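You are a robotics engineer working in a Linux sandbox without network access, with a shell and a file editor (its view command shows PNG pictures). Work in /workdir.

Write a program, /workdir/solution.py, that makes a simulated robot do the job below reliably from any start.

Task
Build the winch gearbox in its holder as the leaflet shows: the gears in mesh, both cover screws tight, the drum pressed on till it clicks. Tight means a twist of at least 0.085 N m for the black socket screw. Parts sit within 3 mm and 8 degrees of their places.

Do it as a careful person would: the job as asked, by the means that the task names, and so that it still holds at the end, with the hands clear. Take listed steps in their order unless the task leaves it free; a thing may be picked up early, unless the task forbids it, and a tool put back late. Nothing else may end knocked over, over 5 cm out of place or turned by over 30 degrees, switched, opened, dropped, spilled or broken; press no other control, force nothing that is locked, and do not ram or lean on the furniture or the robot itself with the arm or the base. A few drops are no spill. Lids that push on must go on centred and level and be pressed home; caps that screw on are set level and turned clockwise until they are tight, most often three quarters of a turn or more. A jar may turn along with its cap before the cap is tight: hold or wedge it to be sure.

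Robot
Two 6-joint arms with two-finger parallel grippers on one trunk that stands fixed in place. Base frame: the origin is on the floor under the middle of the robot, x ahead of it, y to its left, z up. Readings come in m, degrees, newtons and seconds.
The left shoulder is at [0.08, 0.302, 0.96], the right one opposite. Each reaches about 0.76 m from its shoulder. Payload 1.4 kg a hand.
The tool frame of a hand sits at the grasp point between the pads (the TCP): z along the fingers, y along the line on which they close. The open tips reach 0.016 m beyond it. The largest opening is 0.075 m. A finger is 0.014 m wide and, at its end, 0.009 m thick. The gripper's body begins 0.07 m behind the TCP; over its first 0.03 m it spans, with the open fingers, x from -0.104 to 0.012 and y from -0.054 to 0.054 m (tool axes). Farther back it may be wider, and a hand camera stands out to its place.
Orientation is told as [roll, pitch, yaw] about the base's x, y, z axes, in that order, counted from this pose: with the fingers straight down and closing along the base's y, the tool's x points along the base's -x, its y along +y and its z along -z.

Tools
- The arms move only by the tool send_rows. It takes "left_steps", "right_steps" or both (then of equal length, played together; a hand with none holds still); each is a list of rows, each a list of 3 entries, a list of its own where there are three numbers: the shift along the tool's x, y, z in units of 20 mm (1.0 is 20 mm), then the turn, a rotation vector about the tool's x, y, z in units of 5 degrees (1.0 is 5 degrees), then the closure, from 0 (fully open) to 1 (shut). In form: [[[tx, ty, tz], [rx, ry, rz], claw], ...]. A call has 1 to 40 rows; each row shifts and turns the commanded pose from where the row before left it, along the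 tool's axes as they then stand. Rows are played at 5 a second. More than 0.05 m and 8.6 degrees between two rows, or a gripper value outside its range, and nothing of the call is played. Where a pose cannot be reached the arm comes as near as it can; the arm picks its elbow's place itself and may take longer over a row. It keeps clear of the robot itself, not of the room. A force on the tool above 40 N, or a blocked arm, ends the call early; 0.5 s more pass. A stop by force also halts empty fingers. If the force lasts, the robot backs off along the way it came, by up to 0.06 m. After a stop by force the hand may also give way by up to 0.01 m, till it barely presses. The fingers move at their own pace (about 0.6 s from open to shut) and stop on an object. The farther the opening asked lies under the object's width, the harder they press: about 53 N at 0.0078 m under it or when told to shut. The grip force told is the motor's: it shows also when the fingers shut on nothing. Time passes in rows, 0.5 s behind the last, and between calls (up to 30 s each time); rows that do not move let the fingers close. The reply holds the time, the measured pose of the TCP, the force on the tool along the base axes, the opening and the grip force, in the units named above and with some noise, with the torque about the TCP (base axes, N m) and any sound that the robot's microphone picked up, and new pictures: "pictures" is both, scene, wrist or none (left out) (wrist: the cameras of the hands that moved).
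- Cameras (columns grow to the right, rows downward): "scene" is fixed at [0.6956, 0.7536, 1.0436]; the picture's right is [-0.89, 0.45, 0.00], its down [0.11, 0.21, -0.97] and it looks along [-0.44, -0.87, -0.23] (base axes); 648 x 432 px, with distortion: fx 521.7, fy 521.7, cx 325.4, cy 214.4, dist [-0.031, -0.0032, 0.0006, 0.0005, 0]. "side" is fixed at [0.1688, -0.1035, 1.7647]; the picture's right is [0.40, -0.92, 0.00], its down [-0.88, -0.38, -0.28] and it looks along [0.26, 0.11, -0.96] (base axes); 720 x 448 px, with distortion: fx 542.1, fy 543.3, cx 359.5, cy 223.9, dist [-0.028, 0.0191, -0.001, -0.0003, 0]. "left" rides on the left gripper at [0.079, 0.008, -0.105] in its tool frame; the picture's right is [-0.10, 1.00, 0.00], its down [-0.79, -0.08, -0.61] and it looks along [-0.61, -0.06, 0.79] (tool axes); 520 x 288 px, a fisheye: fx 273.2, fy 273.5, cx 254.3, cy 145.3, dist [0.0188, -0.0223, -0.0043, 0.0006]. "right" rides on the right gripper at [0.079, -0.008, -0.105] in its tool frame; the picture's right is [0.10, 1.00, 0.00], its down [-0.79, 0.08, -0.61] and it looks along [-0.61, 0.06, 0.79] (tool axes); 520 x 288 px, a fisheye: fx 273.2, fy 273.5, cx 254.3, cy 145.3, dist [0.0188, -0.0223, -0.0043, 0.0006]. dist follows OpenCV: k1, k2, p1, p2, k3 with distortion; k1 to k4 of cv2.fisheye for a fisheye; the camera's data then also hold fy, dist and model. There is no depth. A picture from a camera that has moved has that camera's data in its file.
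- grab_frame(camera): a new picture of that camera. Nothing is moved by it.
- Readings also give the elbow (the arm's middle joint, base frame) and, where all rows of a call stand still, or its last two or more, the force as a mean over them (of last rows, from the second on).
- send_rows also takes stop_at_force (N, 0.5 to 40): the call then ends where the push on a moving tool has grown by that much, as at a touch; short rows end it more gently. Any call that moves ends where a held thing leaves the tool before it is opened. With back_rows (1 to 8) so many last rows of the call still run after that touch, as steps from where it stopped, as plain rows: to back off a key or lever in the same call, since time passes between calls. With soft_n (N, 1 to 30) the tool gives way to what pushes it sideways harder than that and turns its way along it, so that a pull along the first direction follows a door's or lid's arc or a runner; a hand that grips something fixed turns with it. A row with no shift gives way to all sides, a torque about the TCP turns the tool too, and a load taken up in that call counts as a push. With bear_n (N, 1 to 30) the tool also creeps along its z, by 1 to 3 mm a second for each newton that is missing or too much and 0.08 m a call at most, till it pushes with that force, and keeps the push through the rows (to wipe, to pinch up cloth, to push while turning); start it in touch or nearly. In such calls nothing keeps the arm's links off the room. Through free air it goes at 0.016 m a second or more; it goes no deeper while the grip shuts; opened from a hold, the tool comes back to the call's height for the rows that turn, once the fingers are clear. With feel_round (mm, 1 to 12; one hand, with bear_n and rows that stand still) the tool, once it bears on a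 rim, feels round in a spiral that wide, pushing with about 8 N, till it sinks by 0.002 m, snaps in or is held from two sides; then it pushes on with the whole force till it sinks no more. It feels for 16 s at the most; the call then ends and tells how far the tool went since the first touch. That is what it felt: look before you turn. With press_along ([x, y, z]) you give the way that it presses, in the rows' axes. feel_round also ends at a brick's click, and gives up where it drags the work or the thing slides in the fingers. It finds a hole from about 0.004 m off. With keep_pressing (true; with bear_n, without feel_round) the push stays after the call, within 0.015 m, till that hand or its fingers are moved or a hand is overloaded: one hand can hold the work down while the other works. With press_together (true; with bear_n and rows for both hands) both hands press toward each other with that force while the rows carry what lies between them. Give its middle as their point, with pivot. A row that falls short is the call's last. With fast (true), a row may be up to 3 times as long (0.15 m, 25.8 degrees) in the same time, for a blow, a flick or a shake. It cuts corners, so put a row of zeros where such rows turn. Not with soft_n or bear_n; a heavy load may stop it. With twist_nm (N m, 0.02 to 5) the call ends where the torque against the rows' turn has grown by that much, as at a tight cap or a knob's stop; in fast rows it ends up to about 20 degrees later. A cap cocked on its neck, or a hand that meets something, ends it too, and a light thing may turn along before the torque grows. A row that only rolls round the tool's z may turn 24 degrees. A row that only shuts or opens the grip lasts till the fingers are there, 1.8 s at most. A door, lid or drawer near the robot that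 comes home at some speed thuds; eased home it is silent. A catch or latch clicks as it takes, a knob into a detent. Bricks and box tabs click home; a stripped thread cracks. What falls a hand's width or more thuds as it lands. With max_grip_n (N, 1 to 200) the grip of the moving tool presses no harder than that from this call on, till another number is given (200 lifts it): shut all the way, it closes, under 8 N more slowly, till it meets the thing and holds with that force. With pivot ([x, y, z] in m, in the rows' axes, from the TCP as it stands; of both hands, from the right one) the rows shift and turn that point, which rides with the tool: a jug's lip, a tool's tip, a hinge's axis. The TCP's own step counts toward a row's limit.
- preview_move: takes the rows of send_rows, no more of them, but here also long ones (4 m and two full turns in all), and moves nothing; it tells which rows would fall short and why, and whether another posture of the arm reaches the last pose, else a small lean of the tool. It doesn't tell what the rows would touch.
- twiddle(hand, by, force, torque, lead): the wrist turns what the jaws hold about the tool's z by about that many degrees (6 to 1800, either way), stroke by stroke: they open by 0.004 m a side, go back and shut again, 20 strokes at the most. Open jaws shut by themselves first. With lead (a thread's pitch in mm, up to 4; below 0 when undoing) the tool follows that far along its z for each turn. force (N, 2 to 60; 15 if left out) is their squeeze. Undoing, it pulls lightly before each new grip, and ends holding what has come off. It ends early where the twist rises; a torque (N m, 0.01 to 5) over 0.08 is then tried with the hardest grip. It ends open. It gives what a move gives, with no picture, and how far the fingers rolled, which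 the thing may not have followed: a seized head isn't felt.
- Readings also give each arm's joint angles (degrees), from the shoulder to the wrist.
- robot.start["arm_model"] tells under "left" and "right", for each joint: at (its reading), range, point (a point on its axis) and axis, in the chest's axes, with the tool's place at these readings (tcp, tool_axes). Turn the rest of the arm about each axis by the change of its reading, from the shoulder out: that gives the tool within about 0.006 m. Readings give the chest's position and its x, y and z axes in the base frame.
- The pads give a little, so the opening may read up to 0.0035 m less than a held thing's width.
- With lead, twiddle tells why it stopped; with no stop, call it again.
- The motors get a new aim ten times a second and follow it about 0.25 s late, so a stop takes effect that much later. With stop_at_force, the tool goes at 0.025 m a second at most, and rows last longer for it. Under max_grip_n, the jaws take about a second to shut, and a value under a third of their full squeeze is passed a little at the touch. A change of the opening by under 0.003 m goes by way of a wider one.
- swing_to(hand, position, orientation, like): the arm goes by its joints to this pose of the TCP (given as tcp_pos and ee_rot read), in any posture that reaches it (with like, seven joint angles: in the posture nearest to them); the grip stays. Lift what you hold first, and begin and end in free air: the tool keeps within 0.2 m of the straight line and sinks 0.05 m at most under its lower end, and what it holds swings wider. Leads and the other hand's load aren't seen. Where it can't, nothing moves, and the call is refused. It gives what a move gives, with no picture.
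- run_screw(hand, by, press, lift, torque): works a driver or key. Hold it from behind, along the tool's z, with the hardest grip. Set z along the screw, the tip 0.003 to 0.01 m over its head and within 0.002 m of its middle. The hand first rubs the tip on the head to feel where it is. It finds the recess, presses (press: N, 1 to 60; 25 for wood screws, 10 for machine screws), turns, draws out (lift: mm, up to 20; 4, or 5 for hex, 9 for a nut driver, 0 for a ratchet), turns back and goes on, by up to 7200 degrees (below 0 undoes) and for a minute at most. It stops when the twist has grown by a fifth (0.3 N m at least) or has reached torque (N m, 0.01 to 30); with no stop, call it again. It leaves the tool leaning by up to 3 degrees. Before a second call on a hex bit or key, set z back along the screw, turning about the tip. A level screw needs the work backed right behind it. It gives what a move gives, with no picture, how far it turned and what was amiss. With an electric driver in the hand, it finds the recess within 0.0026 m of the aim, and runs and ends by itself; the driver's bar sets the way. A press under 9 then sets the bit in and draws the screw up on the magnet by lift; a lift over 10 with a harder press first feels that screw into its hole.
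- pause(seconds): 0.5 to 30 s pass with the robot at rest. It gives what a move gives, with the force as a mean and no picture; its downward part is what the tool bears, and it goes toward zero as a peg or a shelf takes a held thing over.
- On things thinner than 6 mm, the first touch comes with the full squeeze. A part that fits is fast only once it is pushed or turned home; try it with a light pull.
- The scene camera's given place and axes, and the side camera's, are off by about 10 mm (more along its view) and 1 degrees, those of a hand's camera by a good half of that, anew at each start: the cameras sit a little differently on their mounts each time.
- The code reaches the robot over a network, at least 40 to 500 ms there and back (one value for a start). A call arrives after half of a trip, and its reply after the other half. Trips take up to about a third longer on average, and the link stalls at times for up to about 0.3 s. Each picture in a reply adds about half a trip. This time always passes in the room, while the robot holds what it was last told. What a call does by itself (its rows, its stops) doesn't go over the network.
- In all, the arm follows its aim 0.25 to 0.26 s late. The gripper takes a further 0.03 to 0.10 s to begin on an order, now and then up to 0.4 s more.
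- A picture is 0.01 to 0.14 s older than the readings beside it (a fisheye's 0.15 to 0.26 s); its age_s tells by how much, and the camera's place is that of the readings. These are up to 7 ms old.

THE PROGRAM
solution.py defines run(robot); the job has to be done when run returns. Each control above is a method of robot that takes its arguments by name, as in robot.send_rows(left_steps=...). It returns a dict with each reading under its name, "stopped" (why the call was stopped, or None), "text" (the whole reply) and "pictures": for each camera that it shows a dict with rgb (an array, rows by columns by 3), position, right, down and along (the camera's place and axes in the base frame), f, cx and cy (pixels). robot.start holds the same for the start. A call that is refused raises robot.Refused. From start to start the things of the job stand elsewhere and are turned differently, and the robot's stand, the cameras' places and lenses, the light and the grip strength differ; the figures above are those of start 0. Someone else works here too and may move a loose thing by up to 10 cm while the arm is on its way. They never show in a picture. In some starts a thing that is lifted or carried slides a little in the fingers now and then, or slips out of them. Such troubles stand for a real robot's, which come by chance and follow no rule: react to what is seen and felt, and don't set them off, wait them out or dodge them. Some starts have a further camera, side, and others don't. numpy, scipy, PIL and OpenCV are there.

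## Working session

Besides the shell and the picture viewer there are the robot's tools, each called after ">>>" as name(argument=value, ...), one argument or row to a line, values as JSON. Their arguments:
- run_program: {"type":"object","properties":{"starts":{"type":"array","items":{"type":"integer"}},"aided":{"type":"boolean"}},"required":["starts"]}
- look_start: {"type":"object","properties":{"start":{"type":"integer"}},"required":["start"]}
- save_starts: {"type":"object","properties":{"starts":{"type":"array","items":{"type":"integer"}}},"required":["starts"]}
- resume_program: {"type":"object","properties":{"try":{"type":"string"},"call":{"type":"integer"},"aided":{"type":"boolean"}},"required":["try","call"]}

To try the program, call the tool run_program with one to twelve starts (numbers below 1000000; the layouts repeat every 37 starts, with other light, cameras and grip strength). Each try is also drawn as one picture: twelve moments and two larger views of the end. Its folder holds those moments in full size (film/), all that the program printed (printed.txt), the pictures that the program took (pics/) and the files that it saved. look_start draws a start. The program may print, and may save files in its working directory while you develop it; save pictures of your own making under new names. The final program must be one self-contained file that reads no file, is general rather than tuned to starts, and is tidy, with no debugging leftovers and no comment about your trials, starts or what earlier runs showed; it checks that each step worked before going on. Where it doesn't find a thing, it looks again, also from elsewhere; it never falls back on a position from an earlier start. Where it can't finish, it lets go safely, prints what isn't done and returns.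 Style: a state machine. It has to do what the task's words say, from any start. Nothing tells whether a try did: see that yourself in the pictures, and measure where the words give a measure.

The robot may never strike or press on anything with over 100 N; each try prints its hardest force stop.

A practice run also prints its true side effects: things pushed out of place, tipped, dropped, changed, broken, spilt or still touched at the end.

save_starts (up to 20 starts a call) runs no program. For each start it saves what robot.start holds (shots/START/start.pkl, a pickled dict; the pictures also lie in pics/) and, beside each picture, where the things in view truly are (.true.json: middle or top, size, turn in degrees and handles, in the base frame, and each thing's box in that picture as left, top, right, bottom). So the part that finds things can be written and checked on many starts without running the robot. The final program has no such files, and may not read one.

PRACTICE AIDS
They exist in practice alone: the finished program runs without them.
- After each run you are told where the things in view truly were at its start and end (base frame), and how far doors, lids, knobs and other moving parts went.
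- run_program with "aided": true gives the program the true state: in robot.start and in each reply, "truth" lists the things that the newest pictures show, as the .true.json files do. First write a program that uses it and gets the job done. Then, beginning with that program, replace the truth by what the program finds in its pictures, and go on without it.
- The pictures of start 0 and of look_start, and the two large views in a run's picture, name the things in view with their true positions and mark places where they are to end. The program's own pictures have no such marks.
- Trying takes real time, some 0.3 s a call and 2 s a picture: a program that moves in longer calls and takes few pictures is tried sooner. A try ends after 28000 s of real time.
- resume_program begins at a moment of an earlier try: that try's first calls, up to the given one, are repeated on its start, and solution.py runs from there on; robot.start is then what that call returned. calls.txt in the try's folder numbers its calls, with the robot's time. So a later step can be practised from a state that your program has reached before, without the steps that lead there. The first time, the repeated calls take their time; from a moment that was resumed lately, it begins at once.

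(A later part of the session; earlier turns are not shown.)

```bash
cd /workdir; cat src/h_job.py
```

```text
# --------------------------------------------------------------------------
# The job
# --------------------------------------------------------------------------

# Views as (x, y, z, yaw, tilt) for the left hand, mirrored for the right. The first are for
# finding the case; in the survey, x and y count from the case.
OVERVIEWS = ((0.25, 0.02, 0.92, -15, -10), (0.33, 0.06, 0.88, -15, -10), (0.36, 0.0, 0.92, -40, 0),
             (0.28, 0.12, 0.92, -10, -10))
SURVEY = ((-0.11, 0.06, 0.88, -10, -15), (0.01, 0.06, 0.87, -15, -10), (0.13, 0.11, 0.88, -15, 15),
          (0.14, 0.25, 0.88, 25, 5), (0.09, 0.32, 0.87, -60, -15), (0.0, 0.20, 0.87, 30, -15),
          (-0.10, 0.25, 0.88, 0, -15))
PARK = (0.24, 0.43, 0.95, 0, 0)

# For each gear: degrees from one tooth to the next, and the way along the case that leads
# away from what it could come to rest on.
TEETH = {'orange gear': (12, 1), 'pinion': (36, 1), 'blue gear': (12, -1)}
ON_SHAFT = ('spacer', 'orange gear', 'pinion', 'blue gear', 'cover', 'drum')
WIDE = ('orange gear', 'blue gear', 'drum')     # these hide the case when they are close over it
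SEATED = 2.5 * MM                           # how far over its seat a part may seem to stop
SCREW_HOME = 38 * MM                        # the height of a tight screw's foot
RUN_DOWN = 1300                             # degrees from a screw's first thread to its seat
TIGHT = 0.13                                # N m, with room for the errors of the reading
MOST_PRESS = 26                             # N on the drum
MOST_TOUCHES = 18                           # in one search for a hole
MOST_TROUBLES = 8                           # in one step
MOST_PLANS = 20                             # in one step


def view_of(arm, view, origin=(0.0, 0.0)):
    x, y, z, yaw, tilt = view
    side = SIDE[arm.hand]
    return within_reach(arm, Pose([origin[0] + x, origin[1] + side * y, z], attitude(side * yaw, tilt)))


class Job:
    """The state machine: each state is a method that returns the next state."""

    def __init__(self, robot):
        self.robot = robot
        self.arms = [Arm(robot, hand) for hand in HANDS]
        self.arm = self.arms[1]
        self.bench = Bench()
        self.todo = list(LEAFLET)
        self.plan = None
        self.thing = None           # the part that is being worked on
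        self.held = None            # the pose of the part in the hand, in the tool frame
        self.target = None          # the pose in which that part is about to enter
        self.lightly = True         # whether the joints' friction lets the hand feel a light touch
        self.troubles = self.plans = 0

    def run(self):
        state = self.orient
        while state:
            try:
                state = state()
            except (Trouble, self.robot.Refused) as trouble:
                print(f'{state.__name__}: {trouble}')
                self.troubles += 1
                state = None if state == self.finish else self.recover if self.troubles < MOST_TROUBLES else self.finish
        for step in self.todo:
            print(f'not done: the {step.kind}')

    # ---- moving ----

    def use(self, arm):
        """Makes this the working arm, with the other one out of its way."""
        if arm is not self.arm:
            self.travel(view_of(self.arm, PARK))
            self.arm = arm

    def way_to(self, goal):
        """Poses that take the hand up, over everything, and down to a goal."""
        arm, start = self.arm, self.arm.pose
        skin = gripper_skin(round(max(arm.width, OPENING * (1 - arm.claw)), 2))
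        if self.held:
            skin = np.r_[skin, self.held @ self.thing.shape.skin()]
        over = way_over(arm, start, goal, self.bench.relief(), skin)
        rise, fall = way_up(arm, start, over[0].p[2]), way_up(arm, goal, over[-1].p[2])
        return rise[1:] + over + fall[::-1]

    def travel(self, goal):
        arm = self.arm
        stopped = arm.move(*self.way_to(goal), step=0.04, learn=0.4)
        if stopped:
            raise Trouble(stopped)
        if norm(arm.pose.p - goal.p) > 0.015 or angle_between(arm.pose.R, goal.R) > 5:
            raise Trouble('the hand did not get to its place')

    def descend(self, pose):
        """Takes the open fingers down to a pose under them."""
        over = pose.shifted(UP * np.clip(self.arm.pose.p[2] - pose.p[2] - 2 * MM, 3 * MM, 0.02))
        if self.arm.move(over, pose, step=4 * MM, learn=0.7, stop_at_force=18):
            raise Trouble(f'the hand met something on the way down to the {self.thing.kind}')

    def rise(self, height):
        self.arm.shift(UP * height, step=4 * MM)

    @property
    def part(self):
        """The pose of the part in the hand."""
        return self.arm.pose @ self.held

    @property
    def height(self):
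        """How high over the table the foot of the part in the hand is."""
        return self.part.p[2] - TABLE

    def holding(self, pose, height):
        """The tool's pose with the held part on the upright line of a pose, at this height."""
        return Pose(at(pose.p, TABLE + height), pose.R) @ self.held.inv()

    def hop(self, height):
        """Lifts the held part straight to this height, and brings it onto the target's line there."""
        self.arm.move(self.holding(self.part, height), self.holding(self.target, height), step=3 * MM)

    def sink(self, seat, rim=None):
        """Lowers the held part to the height seat, or till it rests on the rim or on something else.

        The joints' friction can feel like a touch, so a stop at another height is tried more firmly.
        """
        for count in range(5):
            before = self.height
            self.arm.touch(before - seat + 6 * MM, 8 if self.lightly and not count else 12)
            self.check_grip()
            stuck = count and self.height > before - MM
            if count and not stuck:
                self.lightly = False
            if stuck or self.height < seat + SEATED or (rim and abs(self.height - rim) < 2 * MM):
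                break

    def close_on(self):
        before = self.arm.pose
        self.arm.set_opening(0, max_grip_n=200)
        self.check_grip()
        self.held = between_pads(self.thing, before.toward(self.arm.pose, 0.5))

    def check_grip(self):
        if abs(self.arm.width + 1.5 * MM - self.plan.width) > 2.8 * MM:
            raise Trouble(f'the fingers stand {self.arm.width / MM:.0f} mm apart on the {self.thing.kind}')

    def let_go(self):
        self.arm.set_opening(self.plan.width + LET_GO)
        self.held = None

    # ---- seeing ----

    def measure(self, shot, outline, pose, covariance, search=2.0):
        return align(shot, outline, pose, covariance, search)

    def see_thing(self, shot, doubt):
        """Measures the thing where it's thought to be, give or take doubt millimetres."""
        thing = self.thing
        if thing.kind in SHAFTS and thing.upright:
            pose, share, _ = shaft_fit(shot, thing.pose, doubt)
            there = share > 0.4
        else:
            start = thing if thing.kind == 'cover' else centred(shot, thing)
            turns = 0, 0, 2 * (thing.kind == 'cover' or not thing.upright)
            pose, share = self.measure(shot, thing.shape.outline, start.pose, freedom(turns, (doubt, doubt, 0)))
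            there = share > 0.15 and Thing(thing.kind, pose).likeness(shot)[0] > 0.25
        if there:
            thing.pose = pose
        elif not thing.examined:
            raise Trouble(f'the {thing.kind} is not where it was')

    def see_held(self, level):
        """Measures how the part sits in the hand while its foot rests on a known level."""
        shot = self.arm.look()
        pose = shot.tool @ self.held
        doubt = freedom((0.3, 0.5, 0.7), (1.3, 0.5, 0.1), spin(shot.tool.yaw))
        pose, share = self.measure(shot, self.thing.shape.outline, Pose(at(pose.p, level), pose.R), doubt)
        if share > 0.4:
            self.held = shot.tool.inv() @ pose

    def see_case(self, shot):
        pose, share = self.measure(shot, case_outline, self.bench.case, freedom((0, 0, 0.5), (0.7, 0.7, 0)), 2)
        if share > 0.4:
            self.bench.case = pose

    def is_screw(self, shot):
        """Whether what was taken for the spacer from afar is a screw."""
        thing = self.thing
        screws = [screw.on_level(thing.underside) for screw in bearings('screw', thing.middle, LEANS['screw'][:2])]
        shares = [align(shot, guess.shape.outline, centred(shot, guess).pose, freedom(shifts=(1.5, 1.5, 0)), 2)[1]
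                  for guess in [thing] + screws]
        return max(shares[1:]) > shares[0] + 0.12

    def views_from(self, poses):
        """Pictures from these poses, with the fingers open."""
        self.arm.claw, shots = 0.0, []
        for pose in poses:
            self.travel(pose)
            shots.append(self.arm.look())
        return shots

    def calibrate(self, pictures):
        """Finds the camera's place on the hand and the arm's errors; gives the located pictures."""
        arm = self.arm
        arm.mount = camera_on_tool(pictures, arm.nominal, arm.width)
        arm.correction = Correction(arm.hand)
        shots = [arm.look(picture) for picture in pictures]
        if self.bench.case:
            arm.correction.terms[16:] += max(SQUARES, key=lambda shift: agreement(
                shots, [self.bench.case.shifted(-shift) @ solid for solid in CASE_SOLIDS], ('purple',)))
        return [arm.look(picture) for picture in pictures]

    # ---- states: finding things ----

    def orient(self):
        """Looks for the case from above."""
        self.use(self.arms[0])
        pictures = [self.robot.start['pictures'][self.arm.hand]]
        for view in OVERVIEWS:
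            self.travel(view_of(self.arm, view))
            pictures.append(self.arm.snap())
            if len(pictures) > 2:
                self.bench.case = find_case(self.calibrate(pictures[::-1]))
                if self.bench.case:
                    return self.survey
        raise Trouble('the case is not in view')

    def survey(self):
        """Looks over the whole table with both hands."""
        shots = []
        for arm in sorted(self.arms, key=lambda arm: arm is not self.arm):
            self.use(arm)
            arm.claw = 0.0
            pictures = []
            for view in SURVEY:
                self.travel(view_of(arm, view, self.bench.case.p))
                pictures.append(arm.snap())
            shots += [arm.look(picture) for picture in pictures] if self.bench.block else self.calibrate(pictures)
        if not self.bench.fitted:
            self.bench.case = find_case(shots) or self.bench.case
        self.bench.read(shots, [step.kind for step in self.todo])
        return self.choose

    def search(self):
        """Looks around the place where the thing was last."""
        arm, last = self.arm, self.thing.pose.p
        over = np.array([max(last[0], PORCH + 0.015), last[1], TABLE + 0.14])
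        shots = self.views_from(within_reach(arm, Pose(over, attitude(yaw - swivel(arm, Pose(over)), -10)))
                                for yaw in (0, -60, 60))
        return self.examine if self.bench.find_again(shots, self.thing) else self.survey

    def examine(self):
        """Looks closely at the thing from two sides, to know how it lies and to take it unseen."""
        thing, self.plan = self.thing, None
        arm, poses = plan_views(self.arms, self.bench, thing)
        self.use(arm)
        shots = self.views_from(poses)
        thing.examined = self.bench.find_again(shots, thing)
        for shot in shots:
            self.see_thing(shot, 1.5)
        thing.examined = True
        return self.choose

    def choose(self):
        """Plans the next step of the leaflet, or what has to be done before it."""
        if not self.todo or self.plans >= MOST_PLANS:
            return self.finish
        step, self.plan, self.thing = self.todo[0], None, None
        self.plans += 1
        if not self.bench.of_kind(step.kind):
            raise Trouble(f'the {step.kind} was not found')
        for self.thing in self.bench.of_kind(step.kind):
            if not self.thing.upright and not self.thing.examined:
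                return self.examine
        self.plan = plan_step(self.arms, self.bench, step)
        self.thing = self.plan and self.plan.thing
        if not self.plan:
            raise Trouble(f'no way was found to take the {step.kind}')
        return self.examine if self.plan.blind and not self.thing.examined else self.approach

    # ---- states: handling a part ----

    def approach(self):
        """Goes over the thing, and makes sure that it is there."""
        plan, thing = self.plan, self.thing
        self.use(plan.arm)
        self.arm.claw = 1 - plan.opening / OPENING
        grasp, before = plan.grasp(), thing.pose.p
        clear = self.bench.relief().lift(grasp @ gripper_skin(plan.opening)) + 0.01
        over = within_reach(self.arm, grasp.shifted(UP * clear))
        if grasp.p[0] < PORCH and not self.arm.can_pass(self.way_to(over) + [grasp]):
            self.arm.barred.append(grasp)
            return self.choose
        self.travel(over)
        shot = self.arm.look()
        if plan.blind:
            return self.grip
        if thing.kind == 'spacer' and self.is_screw(shot):
            self.bench.swap_names(thing, 'screw')
            return self.examine
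        self.see_thing(shot, 2.5)
        return self.choose if norm(thing.pose.p - before) > 6 * MM else self.grip

    def grip(self):
        plan, thing = self.plan, self.thing
        self.descend(plan.grasp().shifted(UP * 7 * MM))
        shot = self.arm.look()
        if not plan.blind:
            self.see_thing(shot, 1)
        self.descend(plan.grasp())
        self.close_on()
        if thing.kind == 'cover':
            self.see_held(thing.pose.p[2])
        self.bench.loose.remove(thing)
        self.arm.clicked = False
        return self.carry

    def carry(self):
        """Brings the part over its place."""
        step, self.target = self.plan.step, self.plan.goal
        self.lightly = True
        clear = 0.015 if step is None else step.entry - step.seat + (0.028 if step.kind in WIDE else 0.015)
        self.travel(within_reach(self.arm, self.target.shifted(UP * clear) @ self.held.inv()))
        self.check_grip()
        if step is None:
            return self.set_down
        self.see_case(self.arm.look())
        self.target = Pose(self.bench.case @ at((0, step.place), 0),
                           self.bench.case.R if step.kind == 'cover' else self.target.R)
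        self.arm.move(self.holding(self.target, step.entry + 4 * MM), step=2 * MM, learn=0.7)
        return self.thread

    def set_down(self):
        """Leaves the part on the mat."""
        thing, level = self.thing, self.plan.goal.p[2] - TABLE
        self.sink(level)
        if self.height > level + 8 * MM:
            raise Trouble(f'the {thing.kind} did not get down to the mat')
        left = Thing(thing.kind, self.part)
        thing.pose, thing.examined = left.rested().pose, False
        self.let_go()
        self.bench.loose.append(thing)
        return self.choose if left.upright else self.examine

    def thread(self):
        """Finds the hole or the shaft with light touches, each beside those that missed."""
        step, middle = self.plan.step, self.target
        hunt, proud = Hunt(self.arm.pose.yaw), 0.0
        for _ in range(MOST_TOUCHES):
            self.target = middle.shifted(hunt.best())
            self.hop(max(self.height + 6 * MM, step.entry + 9 * MM))
            self.sink(step.seat, step.entry)
            touched = self.part
            if step.kind == 'bush' and not self.entered():
                self.twist_in()
            if self.entered():
                return self.press if step.kind == 'drum' else self.seat
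            hunt.missed(touched.p - middle.p)
            before, proud = proud, touched.p[2] - TABLE - step.entry
            if min(before, proud) > SEATED:     # the part has slid in the fingers
                self.held = self.arm.pose.inv() @ self.part.shifted(-UP * min(before, proud))
                proud = 0.0
        raise Trouble(f'the {step.kind} does not go in')

    def entered(self):
        step = self.plan.step
        return self.height < (step.entry - 4.5 * MM if step.kind in ON_SHAFT else step.entry - 7.5 * MM
                              if step.kind in SHAFTS else step.seat + SEATED)

    def twist_in(self):
        """Presses a bush on the rim of its bore, turning it to and fro."""
        step = self.plan.step
        for depth in (4.5 * MM, 2 * MM):
            if self.height > step.entry - 3.5 * MM:
                self.arm.wiggle(self.part.p, [7, 14, 7, 0, -7, -14, -7, 0], depth)
        if step.seat + SEATED / 2 < self.height < step.entry - 3.5 * MM:
            self.sink(step.seat)

    def seat(self):
        """Lowers the part to its seat. A gear that stands on the teeth of its mate is turned a little."""
        step, first = self.plan.step, self.target
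        pitch, away = TEETH.get(step.kind, (0, 0))
        for count in range(1, 7 if pitch else 4):
            if self.height < step.seat + SEATED:
                break
            self.target = Pose(first.p + self.bench.case.R[:, 1] * away * 0.7 * MM,
                               spin(wrap(count * 0.382, 1) * pitch) @ first.R)
            self.hop(self.height + 5 * MM)
            self.sink(step.seat, step.seat + 9 * MM)
        return self.release

    def press(self):
        """Presses the drum on till it clicks."""
        arm = self.arm
        for _ in range(10):
            if arm.clicked or arm.force[2] > MOST_PRESS:
                break
            arm.shift(-UP * 2 * MM, step=MM, settle=2)
        return self.release

    def release(self):
        step, thing = self.plan.step, self.thing
        seated = self.height < step.seat + SEATED
        thing.pose = self.bench.case @ Pose([0, step.place, step.seat])
        self.let_go()
        self.bench.fitted.append(thing)
        return self.inspect if seated else self.feel

    def feel(self):
        """Presses with the fingertips on a part that may not be home, and so feels how high it stands."""
        step, thing, arm = self.plan.step, self.thing, self.arm
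        thing.pose = self.bench.case @ Pose([0, step.place, step.seat])
        home = tips_at(thing.pose @ at((0, 0), thing.shape.height), attitude(arm.pose.yaw, np.clip(arm.pose.tilt, -7, 10)))
        over, slack = step.entry - step.seat + 4 * MM, (7.5 if step.kind == 'screw' else 3.5) * MM
        self.rise(max(home.p[2] + over - arm.pose.p[2], MM))
        arm.set_opening(9 * MM if step.kind in ON_SHAFT else 0)
        self.travel(home.shifted(UP * over))
        arm.touch(over + slack + 3.5 * MM, 7)
        proud = arm.pose.p[2] - home.p[2]
        self.rise(6 * MM)
        if proud < -slack:
            self.bench.fitted.remove(thing)
            raise Trouble(f'the {thing.kind} is not at its place')
        if proud < SEATED:
            return self.fasten
        thing.pose = thing.pose.shifted(UP * proud)
        return self.take_again

    def take_again(self):
        """Grips a part that stands too high where it is, to seat it once more."""
        plan, thing, arm = self.plan, self.thing, self.arm
        self.troubles += 1
        if self.troubles >= MOST_TROUBLES:
            raise Trouble(f'the {thing.kind} does not go down to its seat')
        plan.width = GRIPS[thing.kind].width
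        arm.set_opening(plan.width + LET_GO)
        self.descend(grasp_of(thing, arm.pose.yaw - thing.pose.yaw, arm.pose.tilt))
        self.close_on()
        self.bench.fitted.remove(thing)
        self.target = thing.pose
        return self.press if thing.kind == 'drum' else self.seat

    def inspect(self):
        """Sees whether the part has stayed where it belongs. In doubt, the fingers have to feel it."""
        thing = self.thing
        self.rise(0.03)
        shot = self.arm.look()
        self.see_case(shot)
        share = self.measure(shot, thing.shape.outline, thing.pose, freedom((1, 1, 0.5), (0.5, 0.5, 1)), 2)[1]
        return self.fasten if max(share, thing.likeness(shot)[0]) > 0.3 else self.feel

    def fasten(self):
        if self.thing.kind == 'drum' and not self.arm.clicked:
            return self.take_again
        return self.tighten if self.thing.kind == 'screw' else self.done

    def tighten(self):
        """Runs the screw down with a light grip on its head, and twists it tight with the full grip."""
        screw, opening = self.thing, GRIPS['screw'].width + LET_GO
        arm, first, last = plan_turning(self.arms, self.bench, screw)
        sweep, middle = min(first - last, 120), (first + last) / 2
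        self.use(arm)
        arm.claw = 1 - opening / OPENING
        self.travel(head_grasp(screw, middle).shifted(UP * 0.02))
        self.see_case(arm.look())
        screw.pose = self.bench.case @ Pose([0, self.plan.step.place, self.plan.step.seat])
        self.descend(head_grasp(screw, middle).shifted(UP * 9 * MM))
        self.descend(head_grasp(screw, middle))
        stops = 0
        for turned in np.arange(0, 2 * RUN_DOWN, sweep):
            arm.roll(wrap(arm.pose.yaw - middle) - sweep / 2, 20, opening)
            arm.move(head_grasp(screw, middle + sweep / 2), learn=0.4)
            if turned < RUN_DOWN:
                arm.roll(sweep, 12, 0, max_grip_n=15)
                self.check_grip()
                continue
            arm.set_opening(0, max_grip_n=200)
            self.check_grip()
            stops += 'torque' in (arm.roll(sweep, 2, twist_nm=TIGHT) or '')
            if stops == 2:
                arm.set_opening(opening)
                return self.check_screw
        raise Trouble('the screw does not get tight')

    def check_screw(self):
        """Sees whether the head of the screw is down on the cover."""
        screw = self.thing
        self.rise(0.025)
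        shot = self.arm.look()
        self.see_case(shot)
        screw.pose = self.bench.case @ Pose([0, self.plan.step.place, SCREW_HOME])
        pose, share = self.measure(shot, above(screw.shape, 9 * MM), screw.pose, freedom((1, 1, 0), (0.3, 0.3, 2)))
        if share > 0.4 and pose.p[2] > screw.pose.p[2] + 2 * MM and self.troubles < 2:
            self.troubles += 1
            return self.tighten
        return self.done

    def done(self):
        self.todo.pop(0)
        self.troubles = self.plans = 0
        return self.choose

    # ---- states: when something went wrong, and the end ----

    def recover(self):
        """Sees what there is in the hand and in the case, and where to go on from there."""
        plan, thing, arm = self.plan, self.thing, self.arm
        if not self.bench.case:
            return self.orient
        if thing is None or plan is None and self.troubles % 2:
            for arm in self.arms:
                arm.barred = []
            return self.survey
        if plan is None:
            return self.search
        if self.held and arm.width > plan.width - 4.5 * MM:
            return self.carry if thing.kind in SHAFTS else self.put_aside
        carried, self.held = self.held and self.part, None
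        arm.set_opening(plan.opening)
        if carried:
            thing.pose = Pose(at(carried.p, TABLE))
            if plan.step and norm((carried.p - plan.goal.p)[:2]) < 6 * MM:
                self.bench.fitted.append(thing)
        if thing in self.bench.fitted:
            return self.feel
        if thing in self.bench.loose:
            arm.barred.append(plan.grasp())
        return self.search

    def put_aside(self):
        """Chooses a place on the mat for the part in the hand, so that it can be gripped anew."""
        plan = self.plan
        self.thing.pose = self.part
        goal = next(places_aside(plan, self.held, self.bench, self.bench.relief()), None)
        if goal:
            plan.goal, plan.step = goal, None
        return self.carry

    def finish(self):
        if self.held:
            self.arm.touch(self.height, 8)
            self.let_go()
        self.travel(view_of(self.arm, PARK))
        return None


def run(robot):
    Job(robot).run()
```

```bash
cd /workdir; cat src/f_bench.py
```

```text
# --------------------------------------------------------------------------
# Finding what is on the table
# --------------------------------------------------------------------------

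WOOD = ('beech', 'table', 'bronze')
DARK = ('black', 'grey')
STEEL = ('grey', 'white', 'black', 'glass')
COLOURS_OF = {'bush': ('bronze',), 'short shaft': STEEL, 'long shaft': STEEL, 'spacer': DARK,
              'orange gear': ('orange',), 'pinion': ('white',), 'blue gear': ('blue',),
              'cover': ('glass',), 'screw': DARK, 'drum': ('red',)}
CELL = 2 * MM
CELLS = np.stack(np.meshgrid(*(c + (np.arange(n // 2) + 0.5) * CELL for c, n in zip(Relief.CORNER, Relief.SIZE)),
                             [0.0], indexing='ij'), -1)[:, :, 0]


def cell_of(points):
    return tuple(np.clip(((points[..., :2] - Relief.CORNER) / CELL).astype(int), 0, np.array(CELLS.shape[:2]) - 1).T)


class Thing:
    """A part of the gearbox, and where it is."""

    def __init__(self, kind, pose):
        self.kind, self.pose = kind, pose
        self.examined = False       # whether it has been measured from two sides where it is

    @property
    def shape(self):
        return SHAPES[self.kind]

    def solids(self):
        return [self.pose @ solid for solid in self.shape.solids()]

    @property
    def middle(self):
        return self.pose @ at((0, 0), self.shape.height / 2)

    @property
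    def underside(self):
        return (self.pose @ self.shape.skin())[:, 2].min()

    @property
    def lean(self):
        return np.degrees(np.arccos(np.clip(self.pose.R[2, 2], -1, 1)))

    @property
    def upright(self):
        return self.lean < 8

    def on_level(self, z):
        return Thing(self.kind, self.pose.shifted(UP * (z - self.underside)))

    def rested(self, z=TABLE):
        """Itself as it will lie when it is let go on a level face."""
        lean = min(LEANS[self.kind], key=lambda lean: abs(lean - self.lean))
        x, y, _ = self.pose.R[:, 2]
        return laid(self.kind, self.middle, np.degrees(np.arctan2(-y, -x)) if lean else self.pose.yaw, lean).on_level(z)

    def reverse(self):
        """Takes its other end for its foot."""
        self.pose = self.pose @ Pose([0, 0, self.shape.height], turn([np.pi, 0, 0]))

    def likeness(self, shot):
        return likeness(shot, self.solids(), COLOURS_OF[self.kind])


def laid(kind, middle, yaw, lean):
    """A thing whose foot is swung from under its middle toward the heading yaw."""
    R = spin(yaw) @ turn([0, -np.radians(lean), 0])
    return Thing(kind, Pose(middle - R[:, 2] * SHAPES[kind].height / 2, R))


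def bearings(kind, middle, leans):
    """A thing of this kind in all the ways in which it could lie with these leans."""
    return [laid(kind, middle, yaw, lean) for lean in leans for yaw in range(0, 360, 30 if lean % 180 else 360)]


def likeness(shot, solids, colours):
    """How well a silhouette agrees with the pixels of these colours, from 0 to 1.

    Also gives how many of its pixels are in view, their share, and how far the colours lie off it.
    """
    corners = shot.project(np.concatenate(solids))
    low = np.maximum(corners.min(0) - 8, 0).astype(int)
    high = np.minimum(corners.max(0) + 9, shot.hidden.shape[::-1]).astype(int)
    if (high - low < 12).any():
        return 0.0, 0, 0, np.zeros(2)
    crop = np.s_[low[1]:high[1], low[0]:high[0]]
    whole = shot.paint(solids)[crop]
    inside = whole & ~shot.hidden[crop]
    own = shot.coloured(colours, crop) & grown(whole, 4)
    if inside.sum() < 0.25 * whole.sum() or not (own & inside).any():
        return 0.0, 0, 0, np.zeros(2)
    found = own | (inside & shot.coloured(STEEL, crop))
    offset = np.mean(np.nonzero(found), 1) - np.mean(np.nonzero(inside), 1)
    score = (found & inside).sum() / (found | inside).sum() * min(1, 1.6 * own[inside].mean())
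    return score, inside.sum(), inside.sum() / whole.sum(), offset[::-1]


def agreement(shots, solids, colours):
    """The likeness in the two best of the pictures that show the solids large enough."""
    scores = [score * min(1, pixels / 60) for score, pixels, *_ in (likeness(s, solids, colours) for s in shots)]
    return np.mean(sorted(scores)[-2:])


def centred(shot, thing):
    """The thing, shifted on its level till it lies on its colour in the picture."""
    for _ in range(3):
        middle = thing.middle
        way = shot.on_level(shot.project(middle) + thing.likeness(shot)[3], middle[2]) - middle
        thing = Thing(thing.kind, thing.pose.shifted(way))
    return thing


def shaft_fit(shot, pose, doubt):
    """A shaft's pose in the block, the share of its edges found, and that of a long one's upper end."""
    pose, share = align(shot, above(SHAPES['short shaft'], BLOCK_TOP - HOLE_FLOOR + 2 * MM), pose,
                        freedom((0.7, 0.7, 0), (doubt, doubt, 0)), 1.5)
    upper = above(SHAPES['long shaft'], SHAPES['short shaft'].height + 3 * MM)
    return pose, share, align(shot, upper, pose, freedom((0.3, 0.3, 0)))[1]


def match(shots, thing):
    """How well a thing agrees with all of these pictures."""
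    scores = [score * np.sqrt(share) for score, _, share, _ in (thing.likeness(shot) for shot in shots)]
    return sum(scores) / (len(shots) + 0.3) - max(0, TABLE - thing.underside) / 0.02


def climb(shots, thing, free):
    """The pose near the thing's that agrees best with the pictures; if free, also in height and lean."""
    def moved(terms):
        return laid(thing.kind, terms[:3], *terms[3:])

    terms = np.r_[thing.middle, thing.pose.yaw, thing.lean]
    steps = np.diag([MM, MM, MM * free, 5 * (free or thing.lean % 179 > 1), 5 * free])
    score = match(shots, thing)
    for scale in (3, 3, 1.5, 1.5, 0.7, 0.7, 0.3):
        for step in [way * step * scale for step in steps[steps.any(1)] for way in (1, -1)]:
            while (better := match(shots, moved(terms + step))) > score:
                score, terms = better, terms + step
    yaw, lean = terms[3], wrap(terms[4])
    return laid(thing.kind, terms[:3], yaw + 180 * (lean < 0), abs(lean))


def edge_share(shots, thing):
    """The share of its edges that the nearest pictures show."""
    return np.mean([align(shot, thing.shape.outline, centred(shot, thing).pose, freedom(shifts=(1, 1, 0)))[1]
                    for shot in nearest_views(shots, thing.middle[None])] or [0])


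def top_view(shots, colours, z, farthest=0.5):
    """For each of CELLS, the share of the views that show these colours at that height; -1 if none."""
    votes, total = np.zeros((2,) + CELLS.shape[:2], np.float32)
    for shot in shots:
        way = CELLS + (UP * z - shot.pose.p)
        near = (norm(way) < farthest) & (way @ shot.pose.R[:, 2] > 0.5 * norm(way))
        uv = shot.project(way[near] + shot.pose.p)
        seen = shot.shows(uv)
        near[near] = seen
        u, v = np.rint(uv[seen]).astype(int).T
        weight = norm(way[near]) ** -3
        votes[near] += weight * shot.coloured(colours)[v, u]
        total[near] += weight
    return np.where(total > 0, votes / (total + 1e-9), -1)


def find_slab(view, half):
    """The level frame of the rectangle that stands out best in a top view, and how well."""
    reach = int((norm(half) + 0.012) / CELL)
    spots = np.dstack(np.meshgrid(*[np.arange(-reach, reach + 1) * CELL] * 2, indexing='ij'))
    best = Pose([0, 0, TABLE]), 0.0
    for yaw in range(-90, 90, 3):
        beyond = (abs(spots @ spin(yaw)[:2, :2]) - half).max(2)
        inside, around = beyond < 0, (beyond > 0) & (beyond < 0.01)
        merit = cv2.filter2D(np.maximum(view, 0), -1, np.float32(inside / inside.sum() - around / around.sum()))
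        if merit.max() > best[1]:
            best = Pose(at(CELLS[np.unravel_index(merit.argmax(), merit.shape)], TABLE), spin(yaw)), merit.max()
    return best


def nearest_views(shots, points):
    """The two pictures that show the points best."""
    rated = [(shot.shows(shot.project(points)).mean(), norm(shot.pose.p - points.mean(0)), shot) for shot in shots]
    return [shot for share, _, shot in sorted(rated, key=lambda r: r[1] / (r[0] ** 2 + 1e-6))[:2] if share > 0.5]


def fit_slab(shots, outline, pose, turns=(0, 180)):
    """The best fit of an outline near a rough pose, which may be the wrong way round."""
    fits = []
    for yaw in turns:
        fit, shares = Pose(pose.p, spin(yaw) @ pose.R), [0.0]
        for k, shot in enumerate(nearest_views(shots, pose @ outline(UP)[0])):
            fit, share = align(shot, outline, fit, freedom((0, 0, 2), (3, 3, 0)), 0 if k else 2.5)
            shares.append(share)
        fits.append((fit, np.mean(shares[1:] or shares)))
    return max(fits, key=lambda fit: fit[1])


def find_case(shots):
    pose, merit = find_slab(top_view(shots, ('purple',), TABLE + FLOOR, 0.35), CASE_HALF)
    if merit < 0.3:
        return None
    pose, share = fit_slab(shots, case_outline, pose)
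    filled = max(likeness(shot, [pose @ solid for solid in CASE_SOLIDS], ('purple',))[0] for shot in shots)
    return pose if share > 0.5 and filled > 0.8 else None


def covers(pose, half, point):
    return (abs((pose.inv() @ point)[:2]) < half).all()


class Bench:
    """The table as far as it is known: the case, the parts, and all that is in the way."""

    def __init__(self):
        self.case = self.block = self.rest = None
        self.loose, self.fitted = [], []
        self.ground = np.zeros(CELLS.shape[:2], np.uint8)
        self.mat = self.bare = np.zeros(CELLS.shape[:2], bool)

    def fixtures(self):
        groups = (self.case, CASE_SOLIDS + HOLDER), (self.block, [BLOCK, KEY_STEM, KEY_HANDLE]), (self.rest, REST_BARS)
        return [TRUNK] + [pose @ solid for pose, solids in groups if pose for solid in solids]

    def relief(self, without=()):
        things = [thing for thing in self.loose + self.fitted if thing not in without]
        return Relief(self.ground, self.fixtures() + [solid for thing in things for solid in thing.solids()])

    def of_kind(self, kind):
        return [thing for thing in self.loose if thing.kind == kind]

    def at_place(self, place):
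        """The fitted parts on the axis at this place of the case."""
        axis = self.case @ at((0, place), 0)
        return [thing for thing in self.fitted if norm((thing.pose.p - axis)[:2]) < 4 * MM]

    def with_moved(self, thing, there):
        """The bench as it would be with a loose thing at another place."""
        bench = copy.copy(self)
        bench.loose = [there if other is thing else other for other in self.loose]
        return bench

    def swap_names(self, thing, kind):
        """The thing has proved to be of this kind, so one that was taken for such is of its kind."""
        others = self.of_kind(kind)
        if others:
            others[0].kind, others[0].pose = thing.kind, Pose(at(others[0].middle, others[0].underside))
        thing.kind = kind
        self.loose.append(self.loose.pop(self.loose.index(thing)))

    def find_again(self, shots, lost):
        """Looks for one thing in new pictures; whether it was found."""
        self.loose = [thing for thing in self.loose if thing is not lost]
        if lost.kind == 'cover':
            found = self.sight_cover(shots)
        else:
            found = lost.kind in SHAFTS and self.sightings(shots, [lost.kind]) or self.sight_fallen(shots, lost.kind)
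        if found:
            lost.pose = found[0].pose
        self.loose.append(lost)
        return bool(found)

    def read(self, shots, wanted):
        """Takes in a round of pictures. wanted are the kinds of the parts that are not fitted yet."""
        self.read_ground(shots)
        self.read_block(shots)
        self.loose = self.sight_cover(shots) if 'cover' in wanted else []
        self.loose += self.sightings(shots, wanted)
        for kind in wanted:
            if kind != 'cover' and len(self.of_kind(kind)) < wanted.count(kind):
                self.loose += self.sight_fallen(shots, kind)

    def read_block(self, shots):
        """The block is found by the red key that stands at one of its ends."""
        key = find_slab(top_view(shots, ('red',), TABLE + KEY_HANDLE[:, 2].mean()), KEY_HANDLE.max(0)[:2] - (0, KEY_HOLE))[0]
        guesses = [key @ Pose([0, 0, 0], spin(yaw + half)) @ Pose([0, -KEY_HOLE, 0])
                   for yaw in (-6, -3, 0, 3, 6) for half in (0, 180)]
        fits = [fit_slab(shots, block_outline, guess, (0,)) for guess in guesses + [self.block] if guess]
        pose, share = max(fits, key=lambda fit: fit[1] + agreement(shots, [fit[0] @ BLOCK], WOOD))
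        if share > 0.25:
            self.block = pose

    def shafts_in_block(self, shots):
        """A rating for each length of shaft in each hole of the block that holds one."""
        for y in BLOCK_HOLES:
            pose = Pose(self.block @ at((0, y), HOLE_FLOOR))
            fits = [shaft_fit(shot, pose, 1) for shot in nearest_views(shots, pose.p[None] + UP * 0.04)]
            if fits and np.mean([fit[1] for fit in fits]) > 0.42:
                yield 1.5, Thing('short shaft', pose)
                yield 1.5 + np.mean([fit[2] for fit in fits]), Thing('long shaft', pose)

    def sight_cover(self, shots):
        """The cover, on its rest or flat on the table."""
        found = []
        for z in (REST_TOP, 0) if self.rest else (REST_TOP,):
            pose, merit = find_slab(top_view(shots, ('glass',), TABLE + z + 4 * MM), CASE_HALF)
            if merit > 0.3:
                found.append(fit_slab(shots, SHAPES['cover'].outline, pose.shifted(UP * z)))
        if not found:
            return []
        pose = max(found, key=lambda fit: fit[1])[0]
        if pose.p[2] > TABLE + REST_TOP / 2:
            self.rest = pose.shifted(-UP * REST_TOP)
        return [Thing('cover', pose)]

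    def read_ground(self, shots):
        """Maps the mat, the bare table, and the height of the large things that stand on it.

        Dark things count as boxes; white ones, like the leaflet, rise away from the robot.
        """
        teal, wood, dark, white = (top_view(shots, colours, MAT) for colours in
                                   (('mat',), ('table', 'beech'), DARK, ('white',)))
        _, patches, stats, _ = cv2.connectedComponentsWithStats(np.uint8(grown(grown(teal > 0.5, -2), 4)))
        if len(stats) < 2:
            raise Trouble('the cutting mat is not in view')
        self.mat = grown(patches == 1 + stats[1:, cv2.CC_STAT_AREA].argmax(), -2)
        self.bare = self.mat | (wood > 0.3)
        near, right = np.percentile(CELLS[self.bare][:, :2], 0.3, axis=0)
        other = (teal >= 0) & (teal + wood < 0.12) & (CELLS[..., 0] > near + 0.015) & (CELLS[..., 1] > right + 0.015)
        boxes = grown(grown(other & (dark > 0.5), -9), 9)
        _, patches = cv2.connectedComponents(np.uint8(grown(grown(other & ~boxes, -7), 7)))
        slopes = (np.bincount(patches.ravel(), white.ravel() > 0.6) * CELL ** 2 > 0.003)[patches] & (patches > 0)
        depth = np.zeros(slopes.shape)
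        for k in range(1, len(depth)):
            depth[k] = np.where(slopes[k] | ((teal[k] < 0) & (depth[k - 1] > 0)), depth[k - 1] + CELL, 0)
        heights = np.maximum(np.where(depth > 0, 1.45 * depth + 8 * MM, 0), grown(boxes, 13) * 0.08)
        self.ground = np.minimum(heights / MM, 255).astype(np.uint8)

    def floor_at(self, point):
        """The height on which a part stands at this point; None where none is to be expected."""
        for cover in self.of_kind('cover'):
            if covers(cover.pose, CASE_HALF - 2 * MM, point):
                return cover.pose.p[2] + cover.shape.height
        if covers(self.case, HOLDER_HALF, point) or (self.block and covers(self.block, BLOCK_HALF, point)):
            return None
        return TABLE

    def on_table(self, thing):
        """Whether the thing has bare table around it, or stands on the cover."""
        around = ring(thing.shape.radius + 9 * MM, 0, 24, thing.middle)[0]
        return thing.pose.p[2] > TABLE + 5 * MM or self.bare[cell_of(around)].mean() > 0.45

    def blobs(self, shots, kind):
        """Places for a thing of this kind under the blobs of its colour, each with its nearest picture."""
        shape, found = SHAPES[kind], []
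        floors = {TABLE} | {cover.pose.p[2] + cover.shape.height for cover in self.of_kind('cover')}
        for shot in shots:
            mask = grown(grown(shot.coloured(COLOURS_OF[kind]), 1), -1)
            _, _, stats, centres = cv2.connectedComponentsWithStats(np.uint8(mask))
            for z in floors:
                feet = shot.on_level(centres[1:], z + shape.height / 2) - UP * shape.height / 2
                away = norm(feet - shot.pose.p)
                size = stats[1:, cv2.CC_STAT_AREA] * (away / shot.focal[0]) ** 2
                size /= shape.radius * (1.8 * shape.radius + shape.height)
                for k in np.nonzero((away < 0.42) & (size > 0.25) & (size < 2.5))[0]:
                    thing = Thing(kind, Pose(at(feet[k], z)))
                    if self.floor_at(thing.pose.p) == z and self.on_table(thing):
                        found.append((away[k] / min(size[k], 0.7), thing, shot))
        kept = []
        for _, thing, shot in sorted(found, key=lambda blob: blob[0]):
            if sum(norm(thing.pose.p - other.pose.p) < 6 * MM for other, _ in kept) < 2:
                kept.append((thing, shot))
        return kept

    def sightings(self, shots, wanted):
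        """The likeliest places of the wanted parts as they are laid out, apart from the known things."""
        rated = list(self.shafts_in_block(shots)) if self.block else []
        for kind in sorted(set(wanted) - {'cover', *SHAFTS}):
            for thing, shot in self.blobs(shots, kind):
                for bearing in bearings(kind, thing.middle, LEANS[kind][:2 if kind == 'screw' else 1]):
                    guess = centred(shot, bearing.on_level(thing.pose.p[2]))
                    if guess.likeness(shot)[0] < 0.35:
                        continue
                    colour = agreement(shots, guess.solids(), COLOURS_OF[kind])
                    if colour > 0.3:
                        rated.append((edge_share(shots, guess) + 0.3 * colour - 0.05 * (not guess.upright), guess))
        found, wanted = [], list(wanted)
        for score, thing in sorted(rated, key=lambda pair: -pair[0]):
            apart = all(norm((thing.middle - other.middle)[:2]) > thing.shape.radius + other.shape.radius
                        for other in found + self.loose if other.kind != 'cover')
            if score > 0.35 and apart and thing.kind in wanted:
                wanted.remove(thing.kind)
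                found.append(thing)
        return found

    def without_known(self, shot):
        """The picture with the colours of what is known to be there hidden."""
        pale = ('grey', 'white', 'glass')
        groups = [(thing.solids(), pale if thing.kind == 'cover' else COLOURS_OF[thing.kind] + STEEL)
                  for thing in self.loose + self.fitted]
        for pose, solids, colours in ((self.case, HOLDER, STEEL), (self.block, [BLOCK], WOOD), (self.rest, REST_BARS, WOOD),
                                      (self.block, [KEY_STEM, KEY_HANDLE], STEEL + ('red',))):
            if pose:
                groups.append(([pose @ ((s[:, None] + s) / 2).reshape(-1, 3) for s in solids], colours))
        plain = copy.copy(shot)
        plain.labels = shot.labels
        for solids, colours in groups:
            plain.hidden = plain.hidden | grown(shot.paint(solids), 2) & shot.coloured(colours)
        return plain

    def spots_of(self, shots, kind):
        """Points over the table at which the pictures agree on a blob of this kind's colour."""
        shape, spots = SHAPES[kind], []
        table = grown(grown(self.bare, 25), -25) & (self.ground == 0)
        masks = [grown(grown(shot.coloured(COLOURS_OF[kind]), -1), 1) for shot in shots]
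        blurred = [cv2.GaussianBlur(np.float32(mask), (0, 0), 2.5) for mask in masks]
        for shot, mask in zip(shots, masks):
            _, _, stats, centres = cv2.connectedComponentsWithStats(np.uint8(mask))
            for area, centre in zip(stats[1:, cv2.CC_STAT_AREA], centres[1:]):
                points = shot.on_level(centre, TABLE + np.arange(3, 60, 2) * MM)
                away = norm(points[0] - shot.pose.p)
                size = area * (away / shot.focal[0]) ** 2 / (shape.radius * (1.8 * shape.radius + shape.height))
                if away < 0.42 and 0.2 < size < 3 and table[cell_of(points[0])]:
                    support = sum(sample(image, view.project(points)[None])[0] * view.shows(view.project(points))
                                  for view, image in zip(shots, blurred)) - 3 * (points[:, 2] - TABLE)
                    spots.append((support.max() * min(size, 0.7), points[support.argmax()]))
        kept = []
        for _, spot in sorted(spots, key=lambda spot: -spot[0]):
            if all(norm(spot - other) > 6 * MM for other in kept):
                kept.append(spot)
        return kept[:8]

    def sight_fallen(self, shots, kind):
        """A part that may lie anywhere and in any way, in a list; that is empty if none is in view."""
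        relief, rated = self.relief(), []
        shots = [self.without_known(shot) for shot in shots]
        for spot in self.spots_of(shots, kind):
            views = sorted((shot for shot in shots if shot.shows(shot.project(spot))
                            and relief.seen(shot.pose.p, spot[None] + UP * 3 * MM)),
                           key=lambda shot: norm(shot.pose.p - spot))[:3]
            guesses = []
            for z in {TABLE, relief.under(spot, 1)} if views else ():
                for lean in LEANS[kind]:
                    starts = [centred(views[0], thing.on_level(z)) for thing in bearings(kind, spot, [lean])]
                    guesses.append(climb(views, max(starts, key=lambda thing: match(views, thing)), False))
            rated += [(match(views, thing) + edge_share(views, thing) - 0.04 * (not thing.upright), thing) for thing in guesses]
            if len(views) > 1:
                starts = bearings(kind, spot, LEANS[kind])
                thing = climb(views, max(starts, key=lambda thing: match(views, thing)), True)
                if relief.under(thing.pose @ thing.shape.skin(), 2).max() > max(thing.underside, TABLE) + 3 * MM:
                    rated.append((match(views, thing) + edge_share(views, thing) - 0.12, thing))
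        return [thing for score, thing in sorted(rated, key=lambda pair: -pair[0])[:1] if score > 0.7]
```

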